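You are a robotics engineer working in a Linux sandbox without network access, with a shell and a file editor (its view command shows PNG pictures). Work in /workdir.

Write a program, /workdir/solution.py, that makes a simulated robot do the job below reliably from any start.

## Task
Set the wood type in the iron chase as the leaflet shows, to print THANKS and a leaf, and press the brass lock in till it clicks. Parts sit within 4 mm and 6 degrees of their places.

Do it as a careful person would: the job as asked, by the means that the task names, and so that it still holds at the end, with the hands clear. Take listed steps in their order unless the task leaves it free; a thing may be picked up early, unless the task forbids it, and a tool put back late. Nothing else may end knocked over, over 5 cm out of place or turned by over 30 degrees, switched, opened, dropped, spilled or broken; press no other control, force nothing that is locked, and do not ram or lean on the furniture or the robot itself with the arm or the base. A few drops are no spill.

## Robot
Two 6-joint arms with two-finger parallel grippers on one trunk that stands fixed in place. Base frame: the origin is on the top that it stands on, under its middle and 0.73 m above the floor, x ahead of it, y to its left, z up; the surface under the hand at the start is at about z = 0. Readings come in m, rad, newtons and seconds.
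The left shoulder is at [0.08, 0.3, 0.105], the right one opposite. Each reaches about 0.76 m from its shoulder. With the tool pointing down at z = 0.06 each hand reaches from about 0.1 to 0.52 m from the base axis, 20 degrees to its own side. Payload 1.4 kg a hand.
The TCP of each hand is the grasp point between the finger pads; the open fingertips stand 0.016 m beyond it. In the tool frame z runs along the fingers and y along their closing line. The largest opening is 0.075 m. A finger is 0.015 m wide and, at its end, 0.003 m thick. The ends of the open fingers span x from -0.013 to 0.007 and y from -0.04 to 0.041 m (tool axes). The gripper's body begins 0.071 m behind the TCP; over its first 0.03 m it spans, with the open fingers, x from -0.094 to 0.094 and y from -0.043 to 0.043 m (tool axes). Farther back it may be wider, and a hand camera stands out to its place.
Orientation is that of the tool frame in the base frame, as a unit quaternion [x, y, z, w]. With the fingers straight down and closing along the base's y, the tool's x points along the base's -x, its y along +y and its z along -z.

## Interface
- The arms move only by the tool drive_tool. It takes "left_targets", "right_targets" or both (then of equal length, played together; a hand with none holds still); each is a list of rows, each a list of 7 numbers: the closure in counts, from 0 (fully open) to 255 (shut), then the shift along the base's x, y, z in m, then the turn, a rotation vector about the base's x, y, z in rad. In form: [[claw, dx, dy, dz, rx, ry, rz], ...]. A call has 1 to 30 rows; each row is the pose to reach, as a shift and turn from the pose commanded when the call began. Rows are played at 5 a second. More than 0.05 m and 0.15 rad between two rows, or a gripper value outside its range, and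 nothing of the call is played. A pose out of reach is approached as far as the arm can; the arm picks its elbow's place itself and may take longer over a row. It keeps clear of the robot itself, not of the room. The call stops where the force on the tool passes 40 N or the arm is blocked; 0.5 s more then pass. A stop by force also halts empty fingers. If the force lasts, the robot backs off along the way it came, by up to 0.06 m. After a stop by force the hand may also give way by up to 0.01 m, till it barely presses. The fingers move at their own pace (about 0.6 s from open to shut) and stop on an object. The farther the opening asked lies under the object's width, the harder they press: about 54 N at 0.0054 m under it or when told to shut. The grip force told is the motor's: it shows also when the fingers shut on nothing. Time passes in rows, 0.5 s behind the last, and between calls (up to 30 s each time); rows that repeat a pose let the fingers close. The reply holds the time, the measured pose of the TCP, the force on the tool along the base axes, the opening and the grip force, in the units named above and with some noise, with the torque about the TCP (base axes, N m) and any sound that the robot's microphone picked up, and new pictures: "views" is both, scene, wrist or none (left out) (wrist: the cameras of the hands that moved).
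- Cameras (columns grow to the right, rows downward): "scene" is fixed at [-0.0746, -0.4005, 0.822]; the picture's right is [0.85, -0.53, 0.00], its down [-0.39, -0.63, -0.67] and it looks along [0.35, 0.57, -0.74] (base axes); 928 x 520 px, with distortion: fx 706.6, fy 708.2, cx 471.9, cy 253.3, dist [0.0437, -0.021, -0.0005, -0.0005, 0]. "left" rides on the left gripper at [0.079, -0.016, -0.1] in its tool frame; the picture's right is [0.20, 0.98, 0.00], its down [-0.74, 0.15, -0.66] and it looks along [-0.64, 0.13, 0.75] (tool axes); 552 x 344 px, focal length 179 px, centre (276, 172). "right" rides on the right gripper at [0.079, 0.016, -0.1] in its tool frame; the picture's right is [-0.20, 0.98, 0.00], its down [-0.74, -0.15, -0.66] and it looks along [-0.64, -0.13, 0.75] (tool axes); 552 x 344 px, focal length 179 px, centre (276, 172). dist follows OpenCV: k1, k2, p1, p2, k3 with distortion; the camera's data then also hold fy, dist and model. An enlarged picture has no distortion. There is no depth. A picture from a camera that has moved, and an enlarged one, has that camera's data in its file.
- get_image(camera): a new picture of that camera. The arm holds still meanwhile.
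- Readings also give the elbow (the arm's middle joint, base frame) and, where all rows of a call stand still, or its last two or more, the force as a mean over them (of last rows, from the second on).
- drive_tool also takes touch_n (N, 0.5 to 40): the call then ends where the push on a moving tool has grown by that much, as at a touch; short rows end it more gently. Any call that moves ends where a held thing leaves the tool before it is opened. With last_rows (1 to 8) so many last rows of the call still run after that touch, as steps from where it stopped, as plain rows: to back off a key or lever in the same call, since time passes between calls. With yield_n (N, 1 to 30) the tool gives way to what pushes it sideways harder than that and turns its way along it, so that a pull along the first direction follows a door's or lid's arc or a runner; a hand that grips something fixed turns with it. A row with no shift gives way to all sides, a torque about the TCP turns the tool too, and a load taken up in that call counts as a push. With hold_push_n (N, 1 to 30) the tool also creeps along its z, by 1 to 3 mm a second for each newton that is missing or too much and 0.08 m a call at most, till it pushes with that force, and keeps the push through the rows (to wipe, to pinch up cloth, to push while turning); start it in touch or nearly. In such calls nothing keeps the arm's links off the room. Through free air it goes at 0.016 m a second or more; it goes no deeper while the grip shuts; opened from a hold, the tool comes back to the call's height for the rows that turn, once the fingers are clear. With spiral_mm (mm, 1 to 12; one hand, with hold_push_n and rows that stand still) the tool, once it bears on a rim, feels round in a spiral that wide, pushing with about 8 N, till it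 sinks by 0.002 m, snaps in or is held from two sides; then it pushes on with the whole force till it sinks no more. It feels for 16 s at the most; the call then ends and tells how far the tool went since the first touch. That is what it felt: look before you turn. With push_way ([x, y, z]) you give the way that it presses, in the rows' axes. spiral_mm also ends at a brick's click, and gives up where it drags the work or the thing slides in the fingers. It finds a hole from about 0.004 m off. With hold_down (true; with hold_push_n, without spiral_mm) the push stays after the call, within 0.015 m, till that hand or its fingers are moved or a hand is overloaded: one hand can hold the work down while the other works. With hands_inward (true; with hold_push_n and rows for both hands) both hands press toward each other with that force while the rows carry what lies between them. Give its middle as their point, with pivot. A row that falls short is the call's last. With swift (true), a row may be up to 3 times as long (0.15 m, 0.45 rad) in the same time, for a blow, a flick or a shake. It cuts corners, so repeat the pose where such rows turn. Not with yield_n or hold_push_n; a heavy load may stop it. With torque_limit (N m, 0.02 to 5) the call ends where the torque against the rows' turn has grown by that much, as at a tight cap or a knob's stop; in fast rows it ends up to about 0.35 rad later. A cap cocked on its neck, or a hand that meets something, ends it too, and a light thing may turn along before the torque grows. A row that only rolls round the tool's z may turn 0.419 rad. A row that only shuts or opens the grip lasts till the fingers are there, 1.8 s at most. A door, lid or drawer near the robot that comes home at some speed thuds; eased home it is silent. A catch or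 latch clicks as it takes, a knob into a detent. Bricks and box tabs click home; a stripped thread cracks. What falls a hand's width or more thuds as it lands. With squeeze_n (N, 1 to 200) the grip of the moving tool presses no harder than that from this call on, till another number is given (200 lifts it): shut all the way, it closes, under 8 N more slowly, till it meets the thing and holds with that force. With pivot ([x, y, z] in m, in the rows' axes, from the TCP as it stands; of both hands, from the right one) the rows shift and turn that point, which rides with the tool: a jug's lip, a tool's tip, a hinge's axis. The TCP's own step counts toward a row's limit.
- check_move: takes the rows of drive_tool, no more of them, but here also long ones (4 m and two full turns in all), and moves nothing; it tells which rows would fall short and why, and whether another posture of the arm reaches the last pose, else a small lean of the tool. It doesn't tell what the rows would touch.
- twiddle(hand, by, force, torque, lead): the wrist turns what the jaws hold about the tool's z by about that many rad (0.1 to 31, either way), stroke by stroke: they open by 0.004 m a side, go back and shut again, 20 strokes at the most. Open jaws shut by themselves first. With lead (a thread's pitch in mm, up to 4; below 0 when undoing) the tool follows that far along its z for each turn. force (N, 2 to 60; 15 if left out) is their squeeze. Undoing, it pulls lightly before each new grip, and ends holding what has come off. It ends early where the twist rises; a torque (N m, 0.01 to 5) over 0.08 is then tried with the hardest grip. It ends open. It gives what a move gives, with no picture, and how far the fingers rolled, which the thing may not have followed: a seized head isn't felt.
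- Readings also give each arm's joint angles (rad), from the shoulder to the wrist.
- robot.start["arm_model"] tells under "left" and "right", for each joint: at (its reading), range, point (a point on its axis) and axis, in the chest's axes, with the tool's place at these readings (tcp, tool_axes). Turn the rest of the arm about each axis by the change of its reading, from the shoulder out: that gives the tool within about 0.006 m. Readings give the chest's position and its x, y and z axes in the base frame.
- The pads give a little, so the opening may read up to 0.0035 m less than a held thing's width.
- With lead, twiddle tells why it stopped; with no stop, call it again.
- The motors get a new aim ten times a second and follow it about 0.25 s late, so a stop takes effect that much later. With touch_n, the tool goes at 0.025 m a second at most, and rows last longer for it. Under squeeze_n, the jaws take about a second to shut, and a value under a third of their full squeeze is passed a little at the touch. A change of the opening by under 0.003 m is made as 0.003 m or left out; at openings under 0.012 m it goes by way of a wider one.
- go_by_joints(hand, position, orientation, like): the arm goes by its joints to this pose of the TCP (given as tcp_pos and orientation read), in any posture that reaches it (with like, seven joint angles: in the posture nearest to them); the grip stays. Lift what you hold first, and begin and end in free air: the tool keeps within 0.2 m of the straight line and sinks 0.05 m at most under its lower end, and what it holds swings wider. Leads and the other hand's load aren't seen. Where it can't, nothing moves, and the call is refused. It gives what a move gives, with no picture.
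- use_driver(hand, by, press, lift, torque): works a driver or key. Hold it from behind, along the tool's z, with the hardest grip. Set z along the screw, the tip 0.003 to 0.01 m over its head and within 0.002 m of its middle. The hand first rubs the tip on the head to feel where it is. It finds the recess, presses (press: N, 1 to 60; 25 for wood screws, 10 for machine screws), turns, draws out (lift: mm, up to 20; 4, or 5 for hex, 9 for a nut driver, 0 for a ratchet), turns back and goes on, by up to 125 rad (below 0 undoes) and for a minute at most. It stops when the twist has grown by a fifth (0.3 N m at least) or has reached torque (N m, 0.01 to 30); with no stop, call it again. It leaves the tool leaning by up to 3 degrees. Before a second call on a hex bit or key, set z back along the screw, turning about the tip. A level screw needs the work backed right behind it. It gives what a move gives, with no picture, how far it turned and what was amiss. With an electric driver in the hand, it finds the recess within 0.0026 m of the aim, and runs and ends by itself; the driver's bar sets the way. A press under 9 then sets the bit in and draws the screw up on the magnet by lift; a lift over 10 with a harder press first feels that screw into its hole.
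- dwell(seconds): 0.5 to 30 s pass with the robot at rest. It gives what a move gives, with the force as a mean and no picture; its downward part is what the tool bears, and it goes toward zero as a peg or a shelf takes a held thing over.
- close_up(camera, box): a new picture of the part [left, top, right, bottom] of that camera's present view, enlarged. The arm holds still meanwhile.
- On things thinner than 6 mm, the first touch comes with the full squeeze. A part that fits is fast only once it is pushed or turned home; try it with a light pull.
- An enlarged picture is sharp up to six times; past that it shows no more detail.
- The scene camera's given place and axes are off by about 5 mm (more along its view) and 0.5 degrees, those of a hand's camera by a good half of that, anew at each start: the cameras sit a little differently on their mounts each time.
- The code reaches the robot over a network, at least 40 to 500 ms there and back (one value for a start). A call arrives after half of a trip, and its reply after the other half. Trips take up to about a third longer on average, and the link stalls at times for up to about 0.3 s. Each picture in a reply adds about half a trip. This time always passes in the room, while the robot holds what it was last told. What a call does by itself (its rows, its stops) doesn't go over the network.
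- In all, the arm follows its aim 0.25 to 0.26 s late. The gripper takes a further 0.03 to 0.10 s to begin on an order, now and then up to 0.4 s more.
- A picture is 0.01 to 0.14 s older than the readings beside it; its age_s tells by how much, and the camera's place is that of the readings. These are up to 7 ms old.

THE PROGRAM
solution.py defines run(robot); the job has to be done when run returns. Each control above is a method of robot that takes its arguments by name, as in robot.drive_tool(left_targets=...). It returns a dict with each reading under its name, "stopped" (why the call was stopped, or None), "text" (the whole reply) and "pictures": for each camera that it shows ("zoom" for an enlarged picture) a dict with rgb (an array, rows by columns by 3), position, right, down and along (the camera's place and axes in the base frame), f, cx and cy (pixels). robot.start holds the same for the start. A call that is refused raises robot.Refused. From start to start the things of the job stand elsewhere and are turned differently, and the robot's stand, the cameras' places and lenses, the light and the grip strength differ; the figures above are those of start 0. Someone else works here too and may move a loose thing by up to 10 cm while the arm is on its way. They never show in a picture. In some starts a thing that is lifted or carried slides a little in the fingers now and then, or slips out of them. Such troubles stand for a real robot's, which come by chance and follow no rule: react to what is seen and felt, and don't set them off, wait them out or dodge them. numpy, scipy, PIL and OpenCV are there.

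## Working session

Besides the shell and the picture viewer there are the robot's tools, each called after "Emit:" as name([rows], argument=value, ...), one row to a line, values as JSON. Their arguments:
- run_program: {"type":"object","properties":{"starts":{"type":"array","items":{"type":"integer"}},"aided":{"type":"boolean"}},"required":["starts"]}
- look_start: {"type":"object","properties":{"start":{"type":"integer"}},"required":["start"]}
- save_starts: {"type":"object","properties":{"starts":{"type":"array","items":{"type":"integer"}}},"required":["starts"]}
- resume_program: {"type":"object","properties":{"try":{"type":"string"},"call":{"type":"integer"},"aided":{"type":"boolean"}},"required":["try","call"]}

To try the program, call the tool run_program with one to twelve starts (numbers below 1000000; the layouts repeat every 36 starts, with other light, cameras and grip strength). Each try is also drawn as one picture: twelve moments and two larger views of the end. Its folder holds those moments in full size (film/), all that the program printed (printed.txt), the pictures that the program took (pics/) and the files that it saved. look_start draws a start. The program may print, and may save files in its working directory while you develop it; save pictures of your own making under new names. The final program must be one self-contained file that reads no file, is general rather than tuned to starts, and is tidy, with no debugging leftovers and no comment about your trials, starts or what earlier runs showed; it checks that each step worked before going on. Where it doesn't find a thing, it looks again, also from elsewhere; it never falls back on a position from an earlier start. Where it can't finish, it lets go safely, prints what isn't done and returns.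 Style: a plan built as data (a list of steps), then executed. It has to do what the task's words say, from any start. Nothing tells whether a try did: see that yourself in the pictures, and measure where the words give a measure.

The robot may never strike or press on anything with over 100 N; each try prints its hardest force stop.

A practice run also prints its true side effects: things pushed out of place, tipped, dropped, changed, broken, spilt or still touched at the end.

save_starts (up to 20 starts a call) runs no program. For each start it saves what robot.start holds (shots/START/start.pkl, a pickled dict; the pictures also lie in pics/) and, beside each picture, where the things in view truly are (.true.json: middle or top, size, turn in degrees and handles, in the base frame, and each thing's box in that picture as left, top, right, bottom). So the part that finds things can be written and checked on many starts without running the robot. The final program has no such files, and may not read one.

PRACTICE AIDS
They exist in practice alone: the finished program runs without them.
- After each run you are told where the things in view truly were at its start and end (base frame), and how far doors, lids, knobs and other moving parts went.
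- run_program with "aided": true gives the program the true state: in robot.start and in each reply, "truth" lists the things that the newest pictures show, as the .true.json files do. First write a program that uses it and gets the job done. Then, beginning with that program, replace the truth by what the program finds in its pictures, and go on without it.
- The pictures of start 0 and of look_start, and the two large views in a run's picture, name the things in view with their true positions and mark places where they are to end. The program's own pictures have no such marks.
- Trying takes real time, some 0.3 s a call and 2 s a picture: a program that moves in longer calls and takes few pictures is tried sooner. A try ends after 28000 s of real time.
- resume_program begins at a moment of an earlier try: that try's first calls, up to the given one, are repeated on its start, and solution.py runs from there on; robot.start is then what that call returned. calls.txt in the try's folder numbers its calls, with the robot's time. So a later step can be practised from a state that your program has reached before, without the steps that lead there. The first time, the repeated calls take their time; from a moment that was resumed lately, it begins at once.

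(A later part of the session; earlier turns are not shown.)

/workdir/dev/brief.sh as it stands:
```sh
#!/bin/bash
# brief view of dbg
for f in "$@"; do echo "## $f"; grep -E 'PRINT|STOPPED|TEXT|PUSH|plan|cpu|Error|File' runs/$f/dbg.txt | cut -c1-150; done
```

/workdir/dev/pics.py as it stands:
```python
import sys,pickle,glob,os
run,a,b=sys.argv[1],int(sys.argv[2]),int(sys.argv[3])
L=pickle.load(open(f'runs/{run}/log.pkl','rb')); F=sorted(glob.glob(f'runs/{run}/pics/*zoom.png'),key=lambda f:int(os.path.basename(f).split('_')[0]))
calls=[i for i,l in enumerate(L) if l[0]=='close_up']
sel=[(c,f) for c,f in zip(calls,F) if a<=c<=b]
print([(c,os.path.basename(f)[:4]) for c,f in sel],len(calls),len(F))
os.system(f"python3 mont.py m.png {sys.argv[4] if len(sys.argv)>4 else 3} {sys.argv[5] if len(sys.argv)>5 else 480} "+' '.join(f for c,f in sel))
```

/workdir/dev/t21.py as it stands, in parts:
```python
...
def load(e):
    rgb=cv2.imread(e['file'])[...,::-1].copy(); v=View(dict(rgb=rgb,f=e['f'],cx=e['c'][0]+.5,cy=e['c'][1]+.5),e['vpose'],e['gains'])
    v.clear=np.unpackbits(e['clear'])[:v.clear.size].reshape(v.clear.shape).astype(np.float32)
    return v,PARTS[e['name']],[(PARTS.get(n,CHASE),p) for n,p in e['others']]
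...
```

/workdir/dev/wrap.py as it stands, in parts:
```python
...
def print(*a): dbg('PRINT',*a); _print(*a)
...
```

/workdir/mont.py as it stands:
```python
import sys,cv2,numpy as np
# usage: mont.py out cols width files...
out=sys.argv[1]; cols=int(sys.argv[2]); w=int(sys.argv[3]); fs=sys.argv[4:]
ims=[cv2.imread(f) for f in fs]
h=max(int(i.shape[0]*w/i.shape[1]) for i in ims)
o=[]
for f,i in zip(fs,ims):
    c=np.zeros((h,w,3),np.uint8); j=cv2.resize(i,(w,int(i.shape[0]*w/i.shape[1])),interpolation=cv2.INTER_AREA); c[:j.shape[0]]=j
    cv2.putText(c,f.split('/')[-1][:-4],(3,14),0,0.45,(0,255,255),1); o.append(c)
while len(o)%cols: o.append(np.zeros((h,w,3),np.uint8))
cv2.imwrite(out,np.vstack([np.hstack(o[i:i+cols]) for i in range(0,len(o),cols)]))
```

Emit:
run_program(starts=[36,38,39,41,42,44,45,48,49,50,52,53], aided=true)

```text
start 36: the program ran to its end; ended at 391 s after 385 calls; force stops 0; side effects: none; picture: runs/025_start36/film.png
truly, at the start (base frame, m): leaf block middle [0.288, 0.358, 0.012], turned -1.0 degrees; letter s block middle [0.245, -0.044, 0.012], turned 90.0 degrees; letter k block middle [0.233, 0.159, 0.012], turned 44.0 degrees; letter n block middle [0.433, 0.181, 0.012], turned 67.0 degrees; letter a block middle [0.228, 0.091, 0.012], turned 36.0 degrees; letter h block middle [0.376, -0.1, 0.012], turned -167.0 degrees; letter t block middle [0.426, 0.309, 0.012], turned 128.0 degrees; brass lock middle [0.255, 0.238, 0.011], turned -138.0 degrees; leaf pane middle [0.365, -0.307, 0.01], turned -165.0 degrees; leaf pane middle [0.48, -0.307, 0.01], turned 35.0 degrees; leaf pane middle [0.345, -0.235, 0.01], turned 91.0 degrees; leaf pane middle [0.479, -0.228, 0.01], turned 134.0 degrees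; iron chase middle [0.34, 0.11, 0.012], turned -90.0 degrees; large silicone mat middle [0.36, -0.49, 0.001], turned -90.0 degrees; leaf frame middle [0.36, -0.492, 0.006], turned -90.0 degrees; thanks type leaflet middle [0.57, 0.079, 0.133], turned -91.0 degrees
truly, at the end (base frame, m): leaf block middle [0.341, 0.19, 0.024], turned -90.0 degrees; letter s block middle [0.34, 0.165, 0.024], turned 90.0 degrees; letter k block middle [0.341, 0.144, 0.024], turned -90.0 degrees; letter n block middle [0.34, 0.121, 0.024], turned 90.0 degrees; letter a block middle [0.34, 0.096, 0.024], turned -90.0 degrees; letter h block middle [0.34, 0.072, 0.024], turned -90.0 degrees; letter t block middle [0.34, 0.049, 0.024], turned -91.0 degrees; brass lock middle [0.34, 0.026, 0.023], turned 89.0 degrees; leaf pane middle [0.25, -0.329, 0.01], turned 74.0 degrees; leaf pane middle [0.237, -0.241, 0.01], turned 89.0 degrees; leaf pane middle [0.365, -0.307, 0.01], turned -165.0 degrees; leaf pane middle [0.345, -0.235, 0.01], turned 91.0 degrees; iron chase middle [0.34, 0.11, 0.012], turned -90.0 degrees; large silicone mat middle [0.36, -0.49, 0.001], turned -90.0 degrees; leaf frame middle [0.36, -0.492, 0.006], turned -90.0 degrees; leaf pane middle [0.48, -0.307, 0.01], turned 35.0 degrees
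The type is set and the lock has clicked home.

start 38: the program ran to its end; ended at 486 s after 443 calls; force stops 0; side effects: none; picture: runs/025_start38/film.png
truly, at the start (base frame, m): leaf block middle [0.412, 0.302, 0.012], turned -179.0 degrees; letter s block middle [0.325, -0.021, 0.012], turned -131.0 degrees; letter k block middle [0.203, 0.211, 0.012], turned 173.0 degrees; letter n block middle [0.411, 0.125, 0.012], turned -148.0 degrees; letter a block middle [0.469, -0.048, 0.012], turned 100.0 degrees; letter h block middle [0.259, 0.243, 0.012], turned -142.0 degrees; letter t block middle [0.218, -0.003, 0.012], turned -111.0 degrees; brass lock middle [0.273, 0.41, 0.011], turned 29.0 degrees; iron chase middle [0.34, 0.21, 0.012], turned -90.0 degrees; leaf pane middle [0.365, -0.207, 0.01], turned -165.0 degrees; leaf frame middle [0.36, -0.392, 0.006], turned -90.0 degrees; large silicone mat middle [0.36, -0.39, 0.001], turned -90.0 degrees; leaf pane middle [0.48, -0.207, 0.01], turned 35.0 degrees; leaf pane middle [0.25, -0.229, 0.01], turned 74.0 degrees; thanks type leaflet middle [0.59, 0.214, 0.133], turned -101.0 degrees; leaf pane middle [0.345, -0.135, 0.01], turned 91.0 degrees
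truly, at the end (base frame, m): leaf block middle [0.34, 0.29, 0.024], turned -90.0 degrees; letter s block middle [0.341, 0.265, 0.024], turned 90.0 degrees; letter k block middle [0.341, 0.244, 0.024], turned -90.0 degrees; letter n block middle [0.341, 0.221, 0.024], turned 90.0 degrees; letter a block middle [0.34, 0.196, 0.024], turned -90.0 degrees; letter h block middle [0.341, 0.172, 0.024], turned 90.0 degrees; letter t block middle [0.34, 0.15, 0.024], turned -90.0 degrees; brass lock middle [0.34, 0.126, 0.023], turned -90.0 degrees; leaf pane middle [0.25, -0.229, 0.01], turned 74.0 degrees; iron chase middle [0.34, 0.21, 0.012], turned -90.0 degrees; leaf frame middle [0.36, -0.392, 0.006], turned -90.0 degrees; large silicone mat middle [0.36, -0.39, 0.001], turned -90.0 degrees; leaf pane middle [0.365, -0.207, 0.01], turned -165.0 degrees; leaf pane middle [0.237, -0.141, 0.01], turned 89.0 degrees; leaf pane middle [0.345, -0.135, 0.01], turned 91.0 degrees; leaf pane middle [0.48, -0.207, 0.01], turned 35.0 degrees
leaf: the leaf is no longer at (0.426, 0.300, 0.000); trying again
The type is set and the lock has clicked home.

start 39: the program ran to its end; ended at 407 s after 402 calls; force stops 0; side effects: none; picture: runs/025_start39/film.png
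truly, at the start (base frame, m): leaf block middle [0.259, 0.179, 0.012], turned -60.0 degrees; letter s block middle [0.407, 0.247, 0.012], turned -179.0 degrees; letter k block middle [0.173, 0.451, 0.012], turned -52.0 degrees; letter n block middle [0.266, 0.305, 0.012], turned -61.0 degrees; letter a block middle [0.384, -0.008, 0.012], turned -4.0 degrees; letter h block middle [0.303, 0.467, 0.012], turned 176.0 degrees; letter t block middle [0.314, 0.516, 0.012], turned 178.0 degrees; brass lock middle [0.399, 0.088, 0.011], turned 16.0 degrees; iron chase middle [0.34, 0.26, 0.012], turned -90.0 degrees; leaf frame middle [0.36, -0.342, 0.006], turned -90.0 degrees; large silicone mat middle [0.36, -0.34, 0.001], turned -90.0 degrees; thanks type leaflet middle [0.577, 0.352, 0.133], turned -99.0 degrees; leaf pane middle [0.365, -0.157, 0.01], turned -165.0 degrees; leaf pane middle [0.48, -0.157, 0.01], turned 35.0 degrees; leaf pane middle [0.25, -0.179, 0.01], turned 74.0 degrees; leaf pane middle [0.345, -0.085, 0.01], turned 91.0 degrees
truly, at the end (base frame, m): leaf block middle [0.341, 0.34, 0.024], turned -90.0 degrees; letter s block middle [0.341, 0.315, 0.024], turned 90.0 degrees; letter k block middle [0.341, 0.294, 0.024], turned -90.0 degrees; letter n block middle [0.34, 0.271, 0.024], turned 90.0 degrees; letter a block middle [0.34, 0.246, 0.024], turned -90.0 degrees; letter h block middle [0.34, 0.222, 0.024], turned 89.0 degrees; letter t block middle [0.34, 0.199, 0.024], turned -91.0 degrees; brass lock middle [0.34, 0.176, 0.023], turned -90.0 degrees; iron chase middle [0.34, 0.26, 0.012], turned -90.0 degrees; leaf frame middle [0.36, -0.342, 0.006], turned -90.0 degrees; large silicone mat middle [0.36, -0.34, 0.001], turned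 -90.0 degrees; leaf pane middle [0.25, -0.179, 0.01], turned 74.0 degrees; leaf pane middle [0.365, -0.157, 0.01], turned -165.0 degrees; leaf pane middle [0.237, -0.091, 0.01], turned 89.0 degrees; leaf pane middle [0.244, -0.508, 0.01], turned -94.0 degrees; leaf pane middle [0.345, -0.085, 0.01], turned 91.0 degrees
N: the N is no longer at (0.271, 0.319, 0.000); trying again
The type is set and the lock has clicked home.

start 41: the program ran to its end; ended at 483 s after 451 calls; force stops 0; side effects: none; picture: runs/025_start41/film.png
truly, at the start (base frame, m): leaf block middle [0.243, 0.286, 0.012], turned 3.0 degrees; letter s block middle [0.319, -0.083, 0.012], turned -93.0 degrees; letter k block middle [0.297, 0.401, 0.012], turned -176.0 degrees; letter n block middle [0.165, 0.043, 0.012], turned -52.0 degrees; letter a block middle [0.418, 0.118, 0.012], turned -152.0 degrees; letter h block middle [0.102, 0.142, 0.012], turned 146.0 degrees; letter t block middle [0.384, 0.285, 0.012], turned 116.0 degrees; brass lock middle [0.266, 0.229, 0.011], turned 118.0 degrees; leaf pane middle [0.365, -0.307, 0.01], turned -165.0 degrees; leaf pane middle [0.48, -0.307, 0.01], turned 35.0 degrees; leaf pane middle [0.345, -0.235, 0.01], turned 91.0 degrees; leaf pane middle [0.479, -0.228, 0.01], turned 134.0 degrees; leaf pane middle [0.25, -0.329, 0.01], turned 74.0 degrees; iron chase middle [0.34, 0.11, 0.012], turned -90.0 degrees; large silicone mat middle [0.36, -0.49, 0.001], turned -90.0 degrees; leaf frame middle [0.36, -0.492, 0.006], turned -90.0 degrees
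truly, at the end (base frame, m): leaf block middle [0.341, 0.19, 0.024], turned -90.0 degrees; letter s block middle [0.341, 0.165, 0.024], turned -90.0 degrees; letter k block middle [0.34, 0.144, 0.024], turned -90.0 degrees; letter n block middle [0.341, 0.121, 0.024], turned -90.0 degrees; letter a block middle [0.34, 0.096, 0.024], turned -90.0 degrees; letter h block middle [0.34, 0.072, 0.024], turned 90.0 degrees; letter t block middle [0.34, 0.05, 0.024], turned -90.0 degrees; brass lock middle [0.34, 0.026, 0.023], turned 89.0 degrees; leaf pane middle [0.25, -0.329, 0.01], turned 74.0 degrees; leaf pane middle [0.237, -0.241, 0.01], turned 89.0 degrees; leaf pane middle [0.365, -0.307, 0.01], turned -165.0 degrees; leaf pane middle [0.345, -0.235, 0.01], turned 91.0 degrees; iron chase middle [0.34, 0.11, 0.012], turned -90.0 degrees; large silicone mat middle [0.36, -0.49, 0.001], turned -90.0 degrees; leaf frame middle [0.36, -0.492, 0.006], turned -90.0 degrees; leaf pane middle [0.48, -0.307, 0.01], turned 35.0 degrees
K: there is less room around the K than it seemed; trying again
The type is set and the lock has clicked home.

start 42: the program ran to its end; ended at 435 s after 392 calls; force stops 0; side effects: none; picture: runs/025_start42/film.png
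truly, at the start (base frame, m): leaf block middle [0.174, 0.015, 0.012], turned 96.0 degrees; letter s block middle [0.293, -0.065, 0.012], turned 161.0 degrees; letter k block middle [0.347, 0.321, 0.012], turned 18.0 degrees; letter n block middle [0.33, -0.013, 0.012], turned -81.0 degrees; letter a block middle [0.147, 0.12, 0.012], turned 30.0 degrees; letter h block middle [0.411, 0.059, 0.012], turned -167.0 degrees; letter t block middle [0.253, 0.239, 0.012], turned -56.0 degrees; brass lock middle [0.435, -0.063, 0.011], turned -131.0 degrees; leaf pane middle [0.365, -0.257, 0.01], turned -165.0 degrees; leaf pane middle [0.48, -0.257, 0.01], turned 35.0 degrees; thanks type leaflet middle [0.546, 0.265, 0.133], turned -89.0 degrees; leaf pane middle [0.345, -0.185, 0.01], turned 91.0 degrees; iron chase middle [0.34, 0.16, 0.012], turned -90.0 degrees; leaf pane middle [0.479, -0.178, 0.01], turned 134.0 degrees; large silicone mat middle [0.36, -0.44, 0.001], turned -90.0 degrees; leaf frame middle [0.36, -0.442, 0.006], turned -90.0 degrees
truly, at the end (base frame, m): leaf block middle [0.34, 0.24, 0.024], turned -90.0 degrees; letter s block middle [0.341, 0.215, 0.024], turned 90.0 degrees; letter k block middle [0.341, 0.194, 0.024], turned -90.0 degrees; letter n block middle [0.341, 0.171, 0.024], turned -90.0 degrees; letter a block middle [0.34, 0.146, 0.024], turned -90.0 degrees; letter h block middle [0.34, 0.122, 0.024], turned 90.0 degrees; letter t block middle [0.34, 0.1, 0.024], turned -90.0 degrees; brass lock middle [0.34, 0.076, 0.023], turned -90.0 degrees; leaf pane middle [0.25, -0.279, 0.01], turned 74.0 degrees; leaf pane middle [0.237, -0.191, 0.01], turned 89.0 degrees; leaf pane middle [0.365, -0.257, 0.01], turned -165.0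 degrees; leaf pane middle [0.345, -0.185, 0.01], turned 91.0 degrees; iron chase middle [0.34, 0.16, 0.012], turned -90.0 degrees; leaf frame middle [0.36, -0.442, 0.006], turned -90.0 degrees; large silicone mat middle [0.36, -0.44, 0.001], turned -90.0 degrees; leaf pane middle [0.48, -0.257, 0.01], turned 35.0 degrees
The type is set and the lock has clicked home.

start 44: the program ran to its end; ended at 423 s after 392 calls; force stops 0; side effects: none; picture: runs/025_start44/film.png
truly, at the start (base frame, m): leaf block middle [0.301, 0.396, 0.012], turned -1.0 degrees; letter s block middle [0.307, -0.081, 0.012], turned 48.0 degrees; letter k block middle [0.389, 0.22, 0.012], turned -66.0 degrees; letter n block middle [0.188, 0.377, 0.012], turned 166.0 degrees; letter a block middle [0.183, 0.228, 0.012], turned 127.0 degrees; letter h block middle [0.394, 0.417, 0.012], turned 124.0 degrees; letter t block middle [0.238, 0.038, 0.012], turned -129.0 degrees; brass lock middle [0.39, 0.087, 0.011], turned -78.0 degrees; leaf pane middle [0.43, -0.207, 0.01], turned 35.0 degrees; leaf pane middle [0.315, -0.207, 0.01], turned -165.0 degrees; leaf frame middle [0.31, -0.392, 0.006], turned -90.0 degrees; large silicone mat middle [0.31, -0.39, 0.001], turned -90.0 degrees; iron chase middle [0.29, 0.21, 0.012], turned -90.0 degrees; thanks type leaflet middle [0.532, 0.154, 0.133], turned -91.0 degrees; leaf pane middle [0.429, -0.128, 0.01], turned 134.0 degrees; leaf pane middle [0.295, -0.135, 0.01], turned 91.0 degrees
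truly, at the end (base frame, m): leaf block middle [0.29, 0.29, 0.024], turned -90.0 degrees; letter s block middle [0.291, 0.265, 0.024], turned -90.0 degrees; letter k block middle [0.291, 0.244, 0.024], turned -90.0 degrees; letter n block middle [0.291, 0.221, 0.024], turned 90.0 degrees; letter a block middle [0.291, 0.196, 0.024], turned -90.0 degrees; letter h block middle [0.291, 0.172, 0.024], turned -90.0 degrees; letter t block middle [0.29, 0.15, 0.024], turned -90.0 degrees; brass lock middle [0.29, 0.126, 0.023], turned -90.0 degrees; leaf pane middle [0.2, -0.229, 0.01], turned 74.0 degrees; iron chase middle [0.29, 0.21, 0.012], turned -90.0 degrees; leaf frame middle [0.31, -0.392, 0.006], turned -90.0 degrees; leaf pane middle [0.315, -0.207, 0.01], turned -165.0 degrees; large silicone mat middle [0.31, -0.39, 0.001], turned -90.0 degrees; leaf pane middle [0.295, -0.135, 0.01], turned 91.0 degrees; leaf pane middle [0.187, -0.141, 0.01], turned 89.0 degrees; leaf pane middle [0.429, -0.128, 0.01], turned 134.0 degrees
N: the N is no longer at (0.190, 0.371, 0.000); trying again
The type is set and the lock has clicked home.

start 45: the program ran to its end; ended at 639 s after 466 calls; force stops 0; side effects: none; picture: runs/025_start45/film.png
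truly, at the start (base frame, m): leaf block middle [0.161, 0.247, 0.012], turned 142.0 degrees; letter s block middle [0.415, 0.151, 0.012], turned -21.0 degrees; letter k block middle [0.419, 0.097, 0.012], turned 101.0 degrees; letter n block middle [0.191, 0.113, 0.012], turned 58.0 degrees; letter a block middle [0.222, 0.05, 0.012], turned 126.0 degrees; letter h block middle [0.166, 0.305, 0.012], turned 145.0 degrees; letter t block middle [0.275, 0.4, 0.012], turned 61.0 degrees; brass lock middle [0.383, 0.309, 0.011], turned -164.0 degrees; leaf pane middle [0.365, -0.257, 0.01], turned -165.0 degrees; leaf pane middle [0.48, -0.257, 0.01], turned 35.0 degrees; leaf pane middle [0.345, -0.185, 0.01], turned 91.0 degrees; iron chase middle [0.34, 0.16, 0.012], turned -90.0 degrees; leaf pane middle [0.479, -0.178, 0.01], turned 134.0 degrees; leaf pane middle [0.25, -0.279, 0.01], turned 74.0 degrees; large silicone mat middle [0.36, -0.44, 0.001], turned -90.0 degrees; leaf frame middle [0.36, -0.442, 0.006], turned -90.0 degrees
truly, at the end (base frame, m): leaf block middle [0.34, 0.24, 0.024], turned -90.0 degrees; letter s block middle [0.341, 0.215, 0.024], turned -90.0 degrees; letter k block middle [0.341, 0.194, 0.024], turned -90.0 degrees; letter n block middle [0.341, 0.171, 0.024], turned 90.0 degrees; letter a block middle [0.34, 0.146, 0.024], turned -90.0 degrees; letter h block middle [0.341, 0.122, 0.024], turned -90.0 degrees; letter t block middle [0.34, 0.1, 0.024], turned -90.0 degrees; brass lock middle [0.34, 0.076, 0.023], turned 89.0 degrees; leaf pane middle [0.25, -0.279, 0.01], turned 74.0 degrees; leaf pane middle [0.237, -0.191, 0.01], turned 89.0 degrees; leaf pane middle [0.365, -0.257, 0.01], turned -165.0 degrees; leaf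 pane middle [0.345, -0.185, 0.01], turned 91.0 degrees; iron chase middle [0.34, 0.16, 0.012], turned -90.0 degrees; leaf frame middle [0.36, -0.442, 0.006], turned -90.0 degrees; large silicone mat middle [0.36, -0.44, 0.001], turned -90.0 degrees; leaf pane middle [0.48, -0.257, 0.01], turned 35.0 degrees
H: there is less room around the H than it seemed; trying again
lock: the left arm stopped in row 6 (left hand): the held thing left the tool; the commanded pose is now the measured one; trying again
The type is set and the lock has clicked home.

start 48: the program ran to its end; ended at 458 s after 401 calls; force stops 0; side effects: none; picture: runs/025_start48/film.png
truly, at the start (base frame, m): leaf block middle [0.258, 0.105, 0.012], turned 106.0 degrees; letter s block middle [0.196, 0.147, 0.012], turned -133.0 degrees; letter k block middle [0.251, 0.418, 0.012], turned -41.0 degrees; letter n block middle [0.23, 0.212, 0.012], turned -37.0 degrees; letter a block middle [0.346, -0.002, 0.012], turned 34.0 degrees; letter t block middle [0.345, 0.376, 0.012], turned -67.0 degrees; brass lock middle [0.124, 0.01, 0.011], turned -2.0 degrees; iron chase middle [0.34, 0.21, 0.012], turned -90.0 degrees; leaf pane middle [0.365, -0.207, 0.01], turned -165.0 degrees; thanks type leaflet middle [0.545, 0.246, 0.133], turned -79.0 degrees; leaf frame middle [0.36, -0.392, 0.006], turned -90.0 degrees; large silicone mat middle [0.36, -0.39, 0.001], turned -90.0 degrees; leaf pane middle [0.48, -0.207, 0.01], turned 35.0 degrees; leaf pane middle [0.345, -0.135, 0.01], turned 91.0 degrees; leaf pane middle [0.479, -0.128, 0.01], turned 134.0 degrees; leaf pane middle [0.237, -0.141, 0.01], turned 89.0 degrees
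truly, at the end (base frame, m): leaf block middle [0.34, 0.29, 0.024], turned -90.0 degrees; letter s block middle [0.34, 0.265, 0.024], turned 90.0 degrees; letter k block middle [0.341, 0.244, 0.024], turned -90.0 degrees; letter n block middle [0.341, 0.221, 0.024], turned -90.0 degrees; letter a block middle [0.341, 0.196, 0.024], turned -90.0 degrees; letter h block middle [0.341, 0.172, 0.024], turned 90.0 degrees; letter t block middle [0.34, 0.15, 0.024], turned -90.0 degrees; brass lock middle [0.34, 0.126, 0.023], turned 90.0 degrees; leaf pane middle [0.25, -0.229, 0.01], turned 74.0 degrees; iron chase middle [0.34, 0.21, 0.012], turned -90.0 degrees; leaf frame middle [0.36, -0.392, 0.006], turned -90.0 degrees; large silicone mat middle [0.36, -0.39, 0.001], turned -90.0 degrees; leaf pane middle [0.365, -0.207, 0.01], turned -165.0 degrees; leaf pane middle [0.237, -0.141, 0.01], turned 89.0 degrees; leaf pane middle [0.345, -0.135, 0.01], turned 91.0 degrees; leaf pane middle [0.48, -0.207, 0.01], turned 35.0 degrees
A: the A is no longer at (0.350, -0.008, 0.000); trying again
The type is set and the lock has clicked home.

start 49: the program ran to its end; ended at 423 s after 403 calls; force stops 0; side effects: none; picture: runs/025_start49/film.png
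truly, at the start (base frame, m): leaf block middle [0.218, 0.193, 0.012], turned -178.0 degrees; letter s block middle [0.161, 0.246, 0.012], turned 90.0 degrees; letter k block middle [0.2, 0.349, 0.012], turned 134.0 degrees; letter n block middle [0.292, 0.095, 0.012], turned -142.0 degrees; letter a block middle [0.256, 0.295, 0.012], turned 150.0 degrees; letter h block middle [0.424, 0.515, 0.012], turned -122.0 degrees; letter t block middle [0.199, 0.45, 0.012], turned -53.0 degrees; brass lock middle [0.393, 0.094, 0.011], turned 167.0 degrees; iron chase middle [0.34, 0.26, 0.012], turned -90.0 degrees; leaf frame middle [0.36, -0.342, 0.006], turned -90.0 degrees; large silicone mat middle [0.36, -0.34, 0.001], turned -90.0 degrees; leaf pane middle [0.365, -0.157, 0.01], turned -165.0 degrees; thanks type leaflet middle [0.595, 0.28, 0.133], turned -80.0 degrees; leaf pane middle [0.48, -0.157, 0.01], turned 35.0 degrees; leaf pane middle [0.25, -0.179, 0.01], turned 74.0 degrees; leaf pane middle [0.345, -0.085, 0.01], turned 91.0 degrees
truly, at the end (base frame, m): leaf block middle [0.34, 0.34, 0.024], turned -90.0 degrees; letter s block middle [0.341, 0.315, 0.024], turned 90.0 degrees; letter k block middle [0.341, 0.294, 0.024], turned -90.0 degrees; letter n block middle [0.341, 0.271, 0.024], turned 90.0 degrees; letter a block middle [0.341, 0.246, 0.024], turned -90.0 degrees; letter h block middle [0.34, 0.222, 0.024], turned 90.0 degrees; letter t block middle [0.34, 0.2, 0.024], turned -91.0 degrees; brass lock middle [0.34, 0.176, 0.023], turned 90.0 degrees; iron chase middle [0.34, 0.26, 0.012], turned -90.0 degrees; leaf frame middle [0.36, -0.342, 0.006], turned -90.0 degrees; large silicone mat middle [0.36, -0.34, 0.001], turned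 -90.0 degrees; leaf pane middle [0.25, -0.179, 0.01], turned 74.0 degrees; leaf pane middle [0.365, -0.157, 0.01], turned -165.0 degrees; leaf pane middle [0.237, -0.091, 0.01], turned 89.0 degrees; leaf pane middle [0.244, -0.508, 0.01], turned -94.0 degrees; leaf pane middle [0.345, -0.085, 0.01], turned 91.0 degrees
S: the fingers did not get down beside the S; trying again
The type is set and the lock has clicked home.

start 50: the program ran to its end; ended at 424 s after 392 calls; force stops 0; side effects: none; picture: runs/025_start50/film.png
truly, at the start (base frame, m): leaf block middle [0.232, 0.373, 0.012], turned -20.0 degrees; letter s block middle [0.363, -0.018, 0.012], turned 102.0 degrees; letter k block middle [0.247, 0.276, 0.012], turned 1.0 degrees; letter n block middle [0.135, -0.101, 0.012], turned 81.0 degrees; letter a block middle [0.299, -0.047, 0.012], turned 56.0 degrees; letter h block middle [0.378, 0.332, 0.012], turned 37.0 degrees; letter t block middle [0.264, -0.103, 0.012], turned -161.0 degrees; brass lock middle [0.243, 0.087, 0.011], turned -134.0 degrees; leaf pane middle [0.365, -0.257, 0.01], turned -165.0 degrees; leaf pane middle [0.48, -0.257, 0.01], turned 35.0 degrees; leaf pane middle [0.345, -0.185, 0.01], turned 91.0 degrees; iron chase middle [0.34, 0.16, 0.012], turned -90.0 degrees; leaf pane middle [0.479, -0.178, 0.01], turned 134.0 degrees; large silicone mat middle [0.36, -0.44, 0.001], turned -90.0 degrees; leaf frame middle [0.36, -0.442, 0.006], turned -90.0 degrees; leaf pane middle [0.237, -0.191, 0.01], turned 89.0 degrees
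truly, at the end (base frame, m): leaf block middle [0.341, 0.24, 0.024], turned -90.0 degrees; letter s block middle [0.341, 0.215, 0.024], turned 90.0 degrees; letter k block middle [0.341, 0.194, 0.024], turned -90.0 degrees; letter n block middle [0.341, 0.171, 0.024], turned 90.0 degrees; letter a block middle [0.341, 0.146, 0.024], turned -90.0 degrees; letter h block middle [0.34, 0.122, 0.024], turned -90.0 degrees; letter t block middle [0.34, 0.1, 0.024], turned -89.0 degrees; brass lock middle [0.34, 0.076, 0.023], turned 91.0 degrees; leaf pane middle [0.25, -0.279, 0.01], turned 74.0 degrees; leaf pane middle [0.237, -0.191, 0.01], turned 89.0 degrees; leaf pane middle [0.365, -0.257, 0.01], turned -165.0 degrees; leaf pane middle [0.345, -0.185, 0.01], turned 91.0 degrees; iron chase middle [0.34, 0.16, 0.012], turned -90.0 degrees; leaf frame middle [0.36, -0.442, 0.006], turned -90.0 degrees; large silicone mat middle [0.36, -0.44, 0.001], turned -90.0 degrees; leaf pane middle [0.48, -0.257, 0.01], turned 35.0 degrees
The type is set and the lock has clicked home.

start 52: the program ran to its end; ended at 706 s after 473 calls; force stops 0; side effects: none; picture: runs/025_start52/film.png
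truly, at the start (base frame, m): leaf block middle [0.226, 0.326, 0.012], turned 162.0 degrees; letter s block middle [0.311, -0.164, 0.012], turned -163.0 degrees; letter k block middle [0.389, 0.38, 0.012], turned 40.0 degrees; letter n block middle [0.205, 0.073, 0.012], turned 27.0 degrees; letter a block middle [0.126, -0.069, 0.012], turned 164.0 degrees; letter h block middle [0.101, 0.151, 0.012], turned 173.0 degrees; letter t block middle [0.221, 0.205, 0.012], turned 70.0 degrees; brass lock middle [0.261, -0.101, 0.011], turned -154.0 degrees; leaf pane middle [0.365, -0.307, 0.01], turned -165.0 degrees; leaf pane middle [0.48, -0.307, 0.01], turned 35.0 degrees; leaf pane middle [0.345, -0.235, 0.01], turned 91.0 degrees; leaf pane middle [0.479, -0.228, 0.01], turned 134.0 degrees; leaf pane middle [0.25, -0.329, 0.01], turned 74.0 degrees; thanks type leaflet middle [0.535, 0.126, 0.133], turned -85.0 degrees; iron chase middle [0.34, 0.11, 0.012], turned -90.0 degrees; large silicone mat middle [0.36, -0.49, 0.001], turned -90.0 degrees
truly, at the end (base frame, m): leaf block middle [0.34, 0.19, 0.024], turned -90.0 degrees; letter s block middle [0.34, 0.165, 0.024], turned -90.0 degrees; letter k block middle [0.34, 0.144, 0.024], turned -90.0 degrees; letter n block middle [0.34, 0.121, 0.024], turned -90.0 degrees; letter a block middle [0.34, 0.096, 0.024], turned -90.0 degrees; letter h block middle [0.34, 0.072, 0.024], turned 90.0 degrees; letter t block middle [0.34, 0.05, 0.024], turned -91.0 degrees; brass lock middle [0.34, 0.026, 0.023], turned 90.0 degrees; leaf pane middle [0.25, -0.329, 0.01], turned 74.0 degrees; leaf pane middle [0.237, -0.241, 0.01], turned 89.0 degrees; leaf pane middle [0.365, -0.307, 0.01], turned -165.0 degrees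; leaf pane middle [0.345, -0.235, 0.01], turned 91.0 degrees; iron chase middle [0.34, 0.11, 0.012], turned -90.0 degrees; large silicone mat middle [0.36, -0.49, 0.001], turned -90.0 degrees; leaf frame middle [0.36, -0.492, 0.006], turned -90.0 degrees; leaf pane middle [0.48, -0.307, 0.01], turned 35.0 degrees
H: the fingers did not get down beside the H; trying again
The type is set and the lock has clicked home.

start 53: the program ran to its end; ended at 544 s after 516 calls; force stops 0; side effects: none; picture: runs/025_start53/film.png
truly, at the start (base frame, m): leaf block middle [0.401, 0.269, 0.012], turned -90.0 degrees; letter s block middle [0.294, -0.132, 0.012], turned -37.0 degrees; letter k block middle [0.27, 0.162, 0.012], turned 152.0 degrees; letter n block middle [0.167, -0.121, 0.012], turned -156.0 degrees; letter a block middle [0.397, -0.088, 0.012], turned 175.0 degrees; letter h block middle [0.193, -0.037, 0.012], turned -95.0 degrees; letter t block middle [0.415, 0.014, 0.012], turned 118.0 degrees; brass lock middle [0.176, 0.326, 0.011], turned 36.0 degrees; leaf pane middle [0.365, -0.307, 0.01], turned -165.0 degrees; leaf pane middle [0.48, -0.307, 0.01], turned 35.0 degrees; leaf pane middle [0.345, -0.235, 0.01], turned 91.0 degrees; leaf pane middle [0.479, -0.228, 0.01], turned 134.0 degrees; leaf pane middle [0.25, -0.329, 0.01], turned 74.0 degrees; leaf pane middle [0.237, -0.241, 0.01], turned 89.0 degrees; iron chase middle [0.34, 0.11, 0.012], turned -90.0 degrees; thanks type leaflet middle [0.581, 0.154, 0.133], turned -96.0 degrees
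truly, at the end (base frame, m): leaf block middle [0.341, 0.19, 0.024], turned -90.0 degrees; letter s block middle [0.34, 0.165, 0.024], turned -90.0 degrees; letter k block middle [0.341, 0.144, 0.024], turned -90.0 degrees; letter n block middle [0.34, 0.121, 0.024], turned 90.0 degrees; letter a block middle [0.341, 0.096, 0.024], turned -90.0 degrees; letter h block middle [0.341, 0.072, 0.024], turned -90.0 degrees; letter t block middle [0.341, 0.05, 0.024], turned -90.0 degrees; brass lock middle [0.34, 0.026, 0.023], turned 90.0 degrees; leaf pane middle [0.25, -0.329, 0.01], turned 74.0 degrees; leaf pane middle [0.237, -0.241, 0.01], turned 89.0 degrees; leaf pane middle [0.365, -0.307, 0.01], turned -165.0 degrees; leaf pane middle [0.345, -0.235, 0.01], turned 91.0 degrees; iron chase middle [0.34, 0.11, 0.012], turned -90.0 degrees; large silicone mat middle [0.36, -0.49, 0.001], turned -90.0 degrees; leaf frame middle [0.36, -0.492, 0.006], turned -90.0 degrees; leaf pane middle [0.48, -0.307, 0.01], turned 35.0 degrees
S: there is less room around the S than it seemed; trying again
The type is set and the lock has clicked home.
```

```bash
cd /workdir && bash dev/brief.sh 025_start52 025_start49 && grep -n -B12 "did not get down" runs/025_start52/dbg.txt runs/025_start49/dbg.txt | cut -c1-210
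```

```text
## 025_start52
[29] plan leaf (230,325,0 162d t0) left y180 lean0 w32/32 g8 c0 e0.5 via None cpu 7
[69] plan S (318,-169,0 17d t0) right y0 lean0 w32/32 g8 c0 e0.0 via (325,-64,0 30d t0) cpu 9
[103] plan S (326,-63,0 30d t0) left y180 lean0 w32/32 g8 c0 e0.0 via None cpu 11
[151] plan K (393,380,0 40d t0) left y0 lean15 w32/32 g8 c0 e0.6 via None cpu 12
[206] plan N (209,73,0 27d t0) left y0 lean0 w32/32 g8 c0 e0.0 via None cpu 15
[249] plan A (129,-69,0 163d t0) left y180 lean15 w32/32 g8 c0 e0.3 via None cpu 17
[294] plan H (104,151,0 173d t0) left y0 lean0 w32/32 g8 c0 e0.0 via None cpu 19
[310] PRINT H: the fingers did not get down beside the H; trying again
[312] plan H (108,149,0 173d t0) left y180 lean0 w32/32 g8 c0 e0.0 via None cpu 20
[352] plan T (225,206,0 70d t0) left y0 lean0 w32/32 g8 c0 e0.0 via None cpu 21
[403] plan lock (267,-104,0 26d t0) left y0 lean0 w32/32 g8 c0 e0.0 via None cpu 23
[453] PUSH 20 [0.3383, 0.0138, 0.0512] [-1.0, -1.7, 17.7] [-0.9, -0.2, 0.4]
[453] TEXT heard: snap
[469] PRINT The type is set and the lock has clicked home.
[473] cpu 25 pics 171
## 025_start49
[22] plan leaf (216,193,0 -178d t0) left y180 lean0 w32/32 g8 c0 e0.0 via None cpu 6
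[62] plan S (159,247,0 90d t0) left y180 lean0 w32/32 g8 c0 e0.8 via None cpu 8
[65] TEXT left hand would fall short: row 16 (row 16: the arm would meet the robot's body; short by 0.005 m and 0.017 rad; another posture o
[73] TEXT left hand out of reach, approached as far as the arm can: row 2 (row 2: the arm would meet the robot's body; short by 0.009 m and 
[74] TEXT left hand out of reach, approached as far as the arm can: row 1 (row 1: the arm would meet the robot's body; short by 0.008 m and 
[76] TEXT left hand out of reach, approached as far as the arm can: row 1 (row 1: the arm would meet the robot's body; short by 0.01 m and 0
[77] TEXT left hand out of reach, approached as far as the arm can: row 1 (row 1: the arm would meet the robot's body; short by 0.009 m and 
[79] TEXT left hand out of reach, approached as far as the arm can: row 1 (row 1: the arm would meet the robot's body; short by 0.009 m and 
[80] TEXT left hand out of reach, approached as far as the arm can: row 1 (row 1: the arm would meet the robot's body; short by 0.009 m and 
[82] TEXT left hand out of reach, approached as far as the arm can: row 1 (row 1: the arm would meet the robot's body; short by 0.01 m and 0
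[83] TEXT left hand out of reach, approached as far as the arm can: row 1 (row 1: the arm would meet the robot's body; short by 0.009 m and 
[84] PRINT S: the fingers did not get down beside the S; trying again
[86] plan S (162,247,0 89d t0) left y180 lean15 w32/32 g8 c0 e1.3 via None cpu 8
[123] plan K (198,351,0 134d t0) left y0 lean0 w32/32 g8 c0 e0.0 via None cpu 10
[164] plan N (289,94,0 38d t0) left y0 lean0 w32/32 g8 c0 e0.0 via None cpu 12
[205] plan A (254,297,0 150d t0) left y180 lean0 w32/32 g8 c0 e0.0 via None cpu 13
[242] plan H (422,514,0 58d t0) left y0 lean15 w32/32 g8 c0 e0.3 via None cpu 16
[284] plan T (198,452,0 -53d t0) left y0 lean0 w32/32 g8 c0 e0.0 via None cpu 17
[332] plan lock (391,93,0 167d t0) left y180 lean0 w32/32 g8 c0 e0.0 via None cpu 20
[385] PUSH 20 [0.3401, 0.1741, 0.0481] [-1.8, -2.2, 19.6] [0.3, -0.3, -0.5]
[385] TEXT heard: snap
[400] PRINT The type is set and the lock has clicked home.
[403] cpu 23 pics 151
runs/025_start52/dbg.txt-88-[272]   watch ch:1.00/120 N:0.99/89 inch [ 0.3 -0.4  0.3 20.4  0.3 44.6] held [-0.1  0.4  0.3  1.0  0.3 -0.1] lag [ 0.6 -0.9 -3.0]
runs/025_start52/dbg.txt-89-[274]   watch ch:1.00/115 N:1.00/108 inch [ 0.3 -0.5  0.4 22.6  0.3 33.2] held [-0.1  0.4  0.3  1.0  0.3 -0.1] lag [ 0.4 -0.1 -2.0]
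runs/025_start52/dbg.txt-90-[276]   watch ch:0.97/116 N:1.00/131 inch [ 0.2 -0.6  0.4 22.5  0.1 30.8] held [-0.1  0.4  0.3  0.9  0.3 -0.1] lag [ 0.4 -0.1 -2.8]
runs/025_start52/dbg.txt-91-[278]   watch ch:0.97/114 N:1.00/127 inch [ 0.2 -0.5  0.4 23.5  0.1 28.5] held [-0.1  0.4  0.3  0.9  0.3 -0.1] lag [ 0.6  0.9 -3.6]
runs/025_start52/dbg.txt-92-[280]   watch ch:1.00/107 N:0.98/122 inch [ 0.2 -0.5  0.4 23.8  0.4 16.9] held [-0.1  0.3  0.3  0.9  0.4 -0.1] lag [ 0.0  1.2 -2.5]
runs/025_start52/dbg.txt-93-[283]   watch ch:0.95/127 N:1.00/91 inch [ 0.4 -1.9 -0.2 14.2 -0.4 17.9] held [-0.1  0.3  0.3  0.9  0.4 -0.1] lag [ 0.0  7.8 -4.8]
runs/025_start52/dbg.txt-94-[286]   watch ch:1.00/106 N:1.00/137 inch [ 1.1 -2.5 -0.1 14.4  0.4 15.2] held [-0.1  0.3  0.3  0.9  0.4 -0.1] lag [-0.4  6.5 -8.2]
runs/025_start52/dbg.txt-95-[292]   faults [] ch:1.00/448 ch:0.98/192 N:1.00/171 A:1.00/211 N [ 0.4 -0.2  0.4 -0.3  0.0  0.8] A [-0.2 -0.8  0.1 -0.3 -0.8  1.3]
runs/025_start52/dbg.txt-96-[293] ===== H 
runs/025_start52/dbg.txt-97-[294] plan H (104,151,0 173d t0) left y0 lean0 w32/32 g8 c0 e0.0 via None cpu 19
runs/025_start52/dbg.txt-98-[304]   id left {H0.84 T0.43} H:1.00/249 -> H 0.92 (107,148,3 173d t1) TRUE h [101 151  12] 173d t0
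runs/025_start52/dbg.txt-99-[306]   id left {H0.86 T0.45} H:1.00/304 -> H 0.93 (108,149,0 173d t0) TRUE h [101 151  12] 173d t0
runs/025_start52/dbg.txt:100:[310] PRINT H: the fingers did not get down beside the H; trying again
--
runs/025_start49/dbg.txt-29-[62] plan S (159,247,0 90d t0) left y180 lean0 w32/32 g8 c0 e0.8 via None cpu 8
runs/025_start49/dbg.txt-30-[65] TEXT left hand would fall short: row 16 (row 16: the arm would meet the robot's body; short by 0.005 m and 0.017 rad; another posture o
runs/025_start49/dbg.txt-31-[72]   id left {S0.77 N0.60} S:1.00/246 -> S 0.88 (161,248,-2 90d t1) TRUE s [161 246  12] 90d t0
runs/025_start49/dbg.txt-32-[73] TEXT left hand out of reach, approached as far as the arm can: row 2 (row 2: the arm would meet the robot's body; short by 0.009 m and 
runs/025_start49/dbg.txt-33-[74] TEXT left hand out of reach, approached as far as the arm can: row 1 (row 1: the arm would meet the robot's body; short by 0.008 m and 
runs/025_start49/dbg.txt-34-[75]   id left {S0.83 K0.63} S:1.00/252 -> S 0.89 (161,247,0 89d t1) TRUE s [161 246  12] 90d t0
runs/025_start49/dbg.txt-35-[76] TEXT left hand out of reach, approached as far as the arm can: row 1 (row 1: the arm would meet the robot's body; short by 0.01 m and 0
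runs/025_start49/dbg.txt-36-[77] TEXT left hand out of reach, approached as far as the arm can: row 1 (row 1: the arm would meet the robot's body; short by 0.009 m and 
runs/025_start49/dbg.txt-37-[79] TEXT left hand out of reach, approached as far as the arm can: row 1 (row 1: the arm would meet the robot's body; short by 0.009 m and 
runs/025_start49/dbg.txt-38-[80] TEXT left hand out of reach, approached as far as the arm can: row 1 (row 1: the arm would meet the robot's body; short by 0.009 m and 
runs/025_start49/dbg.txt-39-[82] TEXT left hand out of reach, approached as far as the arm can: row 1 (row 1: the arm would meet the robot's body; short by 0.01 m and 0
runs/025_start49/dbg.txt-40-[83] TEXT left hand out of reach, approached as far as the arm can: row 1 (row 1: the arm would meet the robot's body; short by 0.009 m and 
runs/025_start49/dbg.txt:41:[84] PRINT S: the fingers did not get down beside the S; trying again
```

```bash
cd /workdir && awk '/===== lock/{f=1} f' runs/025_start45/dbg.txt | cut -c1-200 | head -70
```

```text
[379] ===== lock 
[380] plan lock (397,322,0 16d t0) left y0 lean0 w32/32 g8 c0 e0.2 via None cpu 22
[384]   id left {lock0.88} lock:1.00/152 -> lock 0.95 (396,322,-1 16d t1) TRUE lock [383 309  11] -164d t0
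[386]   id left {lock0.90} lock:1.00/152 -> lock 0.96 (395,322,-0 16d t0) TRUE lock [383 309  11] -164d t0
[390] STOPPED stopped in row 6 (left hand): the held thing left the tool; the commanded pose is now the measured one
[390] PRINT lock: the left arm stopped in row 6 (left hand): the held thing left the tool; the commanded pose is now the measured one; trying again
[393]   id left lock:1.00/152 {lock0.88} lock:1.00/152 -> lock 0.96 (391,318,-0 25d t0) TRUE lock [378 305  11] -155d t0
[403]   make_out (391,318,0 25d t0) -> (391,318,0 25d t0) up [0.0 0.0 1.0] TRUE lock [378 305  11] -155d t0
[403] plan lock (391,318,0 25d t0) left y0 lean0 w32/32 g8 c0 e0.1 via None cpu 22
[407]   id left {lock0.89} lock:1.00/152 -> lock 0.96 (391,318,-1 25d t1) TRUE lock [378 305  11] -155d t0
[410]   id left {lock0.92} lock:1.00/152 -> lock 0.96 (390,318,0 25d t0) TRUE lock [378 305  11] -155d t0
[415]   watch lock:1.00/152 lock:1.00/82 LIFTED 0.0317 (390,317,49 25d t2) held [-0.4 -2.3 -0.4 -0.6  0.3 -2.7] lag [-0.6  2.1  6.7]
[420]   watch ch:0.85/149 ch:0.91/165 T:1.00/211 inch [-0.5 -0.4  0.3 83.0 -2.5 55.0] held [-0.4 -2.3 -0.4 -0.5  0.3 -2.7] lag [0.0 0.0 0.0]
[422]   watch ch:0.97/136 T:1.00/175 inch [-0.3 -0.5 -0.0 84.6 -0.3 43.3] held [-0.4 -2.3 -0.4 -0.5  0.3 -2.7] lag [ 0.4  0.1 -2.5]
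[424]   watch ch:0.96/172 T:1.00/175 inch [-0.3 -0.5 -0.1 84.7 -0.2 32.1] held [-0.4 -2.3 -0.4 -0.5  0.3 -2.7] lag [ 0.6  0.8 -0.8]
[426]   watch ch:0.96/169 T:0.99/173 inch [ 0.0  0.0 -0.1 83.7  0.6 30.0] held [-0.4 -2.3 -0.4 -0.6  0.3 -2.7] lag [ 0.4  0.7 -0.6]
[428]   watch ch:0.99/132 T:1.00/140 inch [ 0.0  0.1 -0.1 83.5 -0.5 18.7] held [-0.4 -2.3 -0.4 -0.7  0.3 -2.8] lag [ 1.0 -0.1 -1.4]
[430]   watch ch:0.97/113 T:1.00/139 inch [ 0.1  0.0 -0.2 83.8 -0.3 16.4] held [-0.4 -2.3 -0.4 -0.7  0.3 -2.8] lag [ 0.5  0.0 -8.2]
[436]   faults [] ch:1.00/167 ch:0.93/206 T:1.00/161 lock:0.95/143 T [-0.1 -0.9 -0.0  0.4 -0.3  0.0] lock [-0.2  0.7  0.4  0.3 -0.2 -1.5]
[448] PUSH 20 [0.3366, 0.0602, 0.0498] [-1.5, -1.7, 19.0] [0.6, -0.1, -1.0]
[448] TEXT heard: snap
[454] register left ch:1.00/179 ch:0.91/179 lock:0.94/104 ch:0.93/232 lock:0.98/108 err [ 0.2 -0.3  1.2  3.9  0.0 -1.8] [33.5 11.9] cal 0.64 [-2.1  1.2 -1.4]
[459]   faults [] ch:0.92/361 ch:1.00/609 leaf:0.95/153 S:0.99/123 K:1.00/163 N:1.00/129 leaf [-0.0 -0.3 -0.1  0.4 -0.6  2.1] S [-1.0  0.0 -0.2  0.0 -1.2  2.4] K [-0.9 -0.0  0.1 -0.3 -0.8  1.4] N [ 0.
[463]   faults [] ch:0.78/373 ch:0.99/665 A:1.00/144 H:1.00/146 T:0.99/166 lock:0.92/83 A [-0.9  0.6  0.3  0.1 -0.6  1.8] H [-0.2  0.1  0.2 -0.0 -0.3  0.8] T [-0.0 -0.4 -0.0 -0.1 -0.0  0.8] lock [ 1.1
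[463] PRINT The type is set and the lock has clicked home.
[466] cpu 24 pics 169
```

```bash
cd /workdir && python3 - <<'E'
import pickle,numpy as np
L=pickle.load(open('runs/025_start52/log.pkl','rb'))
for i in range(300,316):
    n,kw,r=L[i]
    rows=kw.get('left_targets')
    print(i,n,r.get('clock'),r.get('left_tcp_pos'),r.get('left_force'),r.get('left_opening'),None if rows is None else np.round(rows[-1],4), r.get('stopped'))
print(L[-1][2]['clock'])
E
sed -n 100,106p runs/025_start52/dbg.txt | cut -c1-200; python3 dev/pics.py 025_start52 303 320
```

```text
300 drive_tool 445.8 [0.0858, 0.1367, 0.0734] [-0.2, -0.8, -0.1] 0.048 [ 9.200e+01 -2.470e-02  1.930e-02  2.000e-04  2.330e-02 -5.330e-02
 -6.305e-01] None
301 drive_tool 447.6 [0.0855, 0.1371, 0.0731] [-0.2, -0.5, -0.3] 0.075 [0. 0. 0. 0. 0. 0. 0.] None
302 close_up None None None None None None
303 drive_tool 450.1 [0.0858, 0.1372, 0.0733] [-0.5, 0.3, 0.6] 0.048 [92.  0.  0.  0.  0.  0.  0.] None
304 close_up None None None None None None
305 drive_tool 452.5 [0.0901, 0.1363, 0.0527] [-0.1, -0.3, 0.4] 0.048 [ 9.20e+01  3.60e-03 -1.00e-03 -2.13e-02 -4.00e-04  2.00e-03  1.20e-03] None
306 close_up None None None None None None
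307 drive_tool 455.0 [0.0891, 0.1307, 0.0336] [-0.2, -0.7, 1.7] 0.048 [ 9.20e+01 -5.00e-04 -4.00e-04 -2.05e-02 -5.00e-04  4.50e-03  8.00e-04] None
308 drive_tool 456.5 [0.0892, 0.1318, 0.0334] [-1.6, -3.6, 2.4] 0.0478 [ 9.20e+01  5.00e-04  5.20e-03 -1.60e-03  1.57e-02  3.20e-03  6.00e-04] None
309 close_up None None None None None None
310 drive_tool 458.6 [0.0892, 0.1297, 0.0329] [0.6, -0.5, 0.3] 0.048 [ 9.20e+01 -1.00e-04 -6.10e-03  2.30e-03 -2.58e-02 -5.80e-03 -3.10e-03] None
311 drive_tool 460.1 [0.0894, 0.128, 0.0324] [-1.3, -2.7, 1.3] 0.048 [ 9.20e+01 -0.00e+00 -4.70e-03  5.00e-04 -1.52e-02 -4.40e-03 -7.20e-03] None
312 drive_tool 462.3 [0.0894, 0.1313, 0.0731] [0.4, 0.2, -0.3] 0.048 [ 9.20e+01  1.00e-04  7.00e-04  4.14e-02  0.00e+00 -0.00e+00  0.00e+00] None
313 check_move None None None None [ 9.2000e+01  7.2000e-03  6.1000e-03 -4.1400e-02  1.0300e-02  1.9630e-01
  3.1477e+00] None
314 drive_tool 467.9 [0.0951, 0.1346, 0.0739] [-0.8, -0.2, 0.6] 0.048 [ 9.2000e+01  5.5000e-03  4.5000e-03 -1.4000e-03  2.1700e-02  1.4370e-01
  2.3316e+00] None
315 drive_tool 470.6 [0.0975, 0.1363, 0.0746] [0.4, -0.2, -0.1] 0.048 [9.200e+01 1.400e-03 2.200e-03 1.100e-03 1.400e-03 3.950e-02 8.168e-01] None
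706.3
[310] PRINT H: the fingers did not get down beside the H; trying again
[312] plan H (108,149,0 173d t0) left y180 lean0 w32/32 g8 c0 e0.0 via None cpu 20
[312] register left H:0.97/249 err [-0.1  0.2  0.7  2.1  0.7  0.9] [15.3 -0.6] cal 0.35 [ 6.1  0.6 -2.0]
[319]   id left {H0.78 T0.38} H:0.99/248 -> H 0.89 (105,150,-0 172d t1) TRUE h [100 151  12] 172d t0
[321]   id left {H0.81 T0.42} H:0.97/286 -> H 0.90 (104,150,0 172d t0) TRUE h [100 151  12] 172d t0
[326]   watch H:0.94/252 LIFTED 0.031 (104,152,51 172d t0) held [ 0.1  0.2  0.2 -0.8  0.3 -0.7] lag [ 1.3 -3.3  1.6]
[330]   watch ch:0.99/231 ch:0.92/204 A:0.98/247 inch [-0.3 -0.4 -0.4 41.1 -0.4 54.4] held [ 0.1  0.2  0.2 -0.7  0.3 -0.7] lag [0.0 0.0 0.0]
[(304, '347_'), (306, '349_'), (309, '352_'), (317, '361_'), (319, '363_')] 171 171
```

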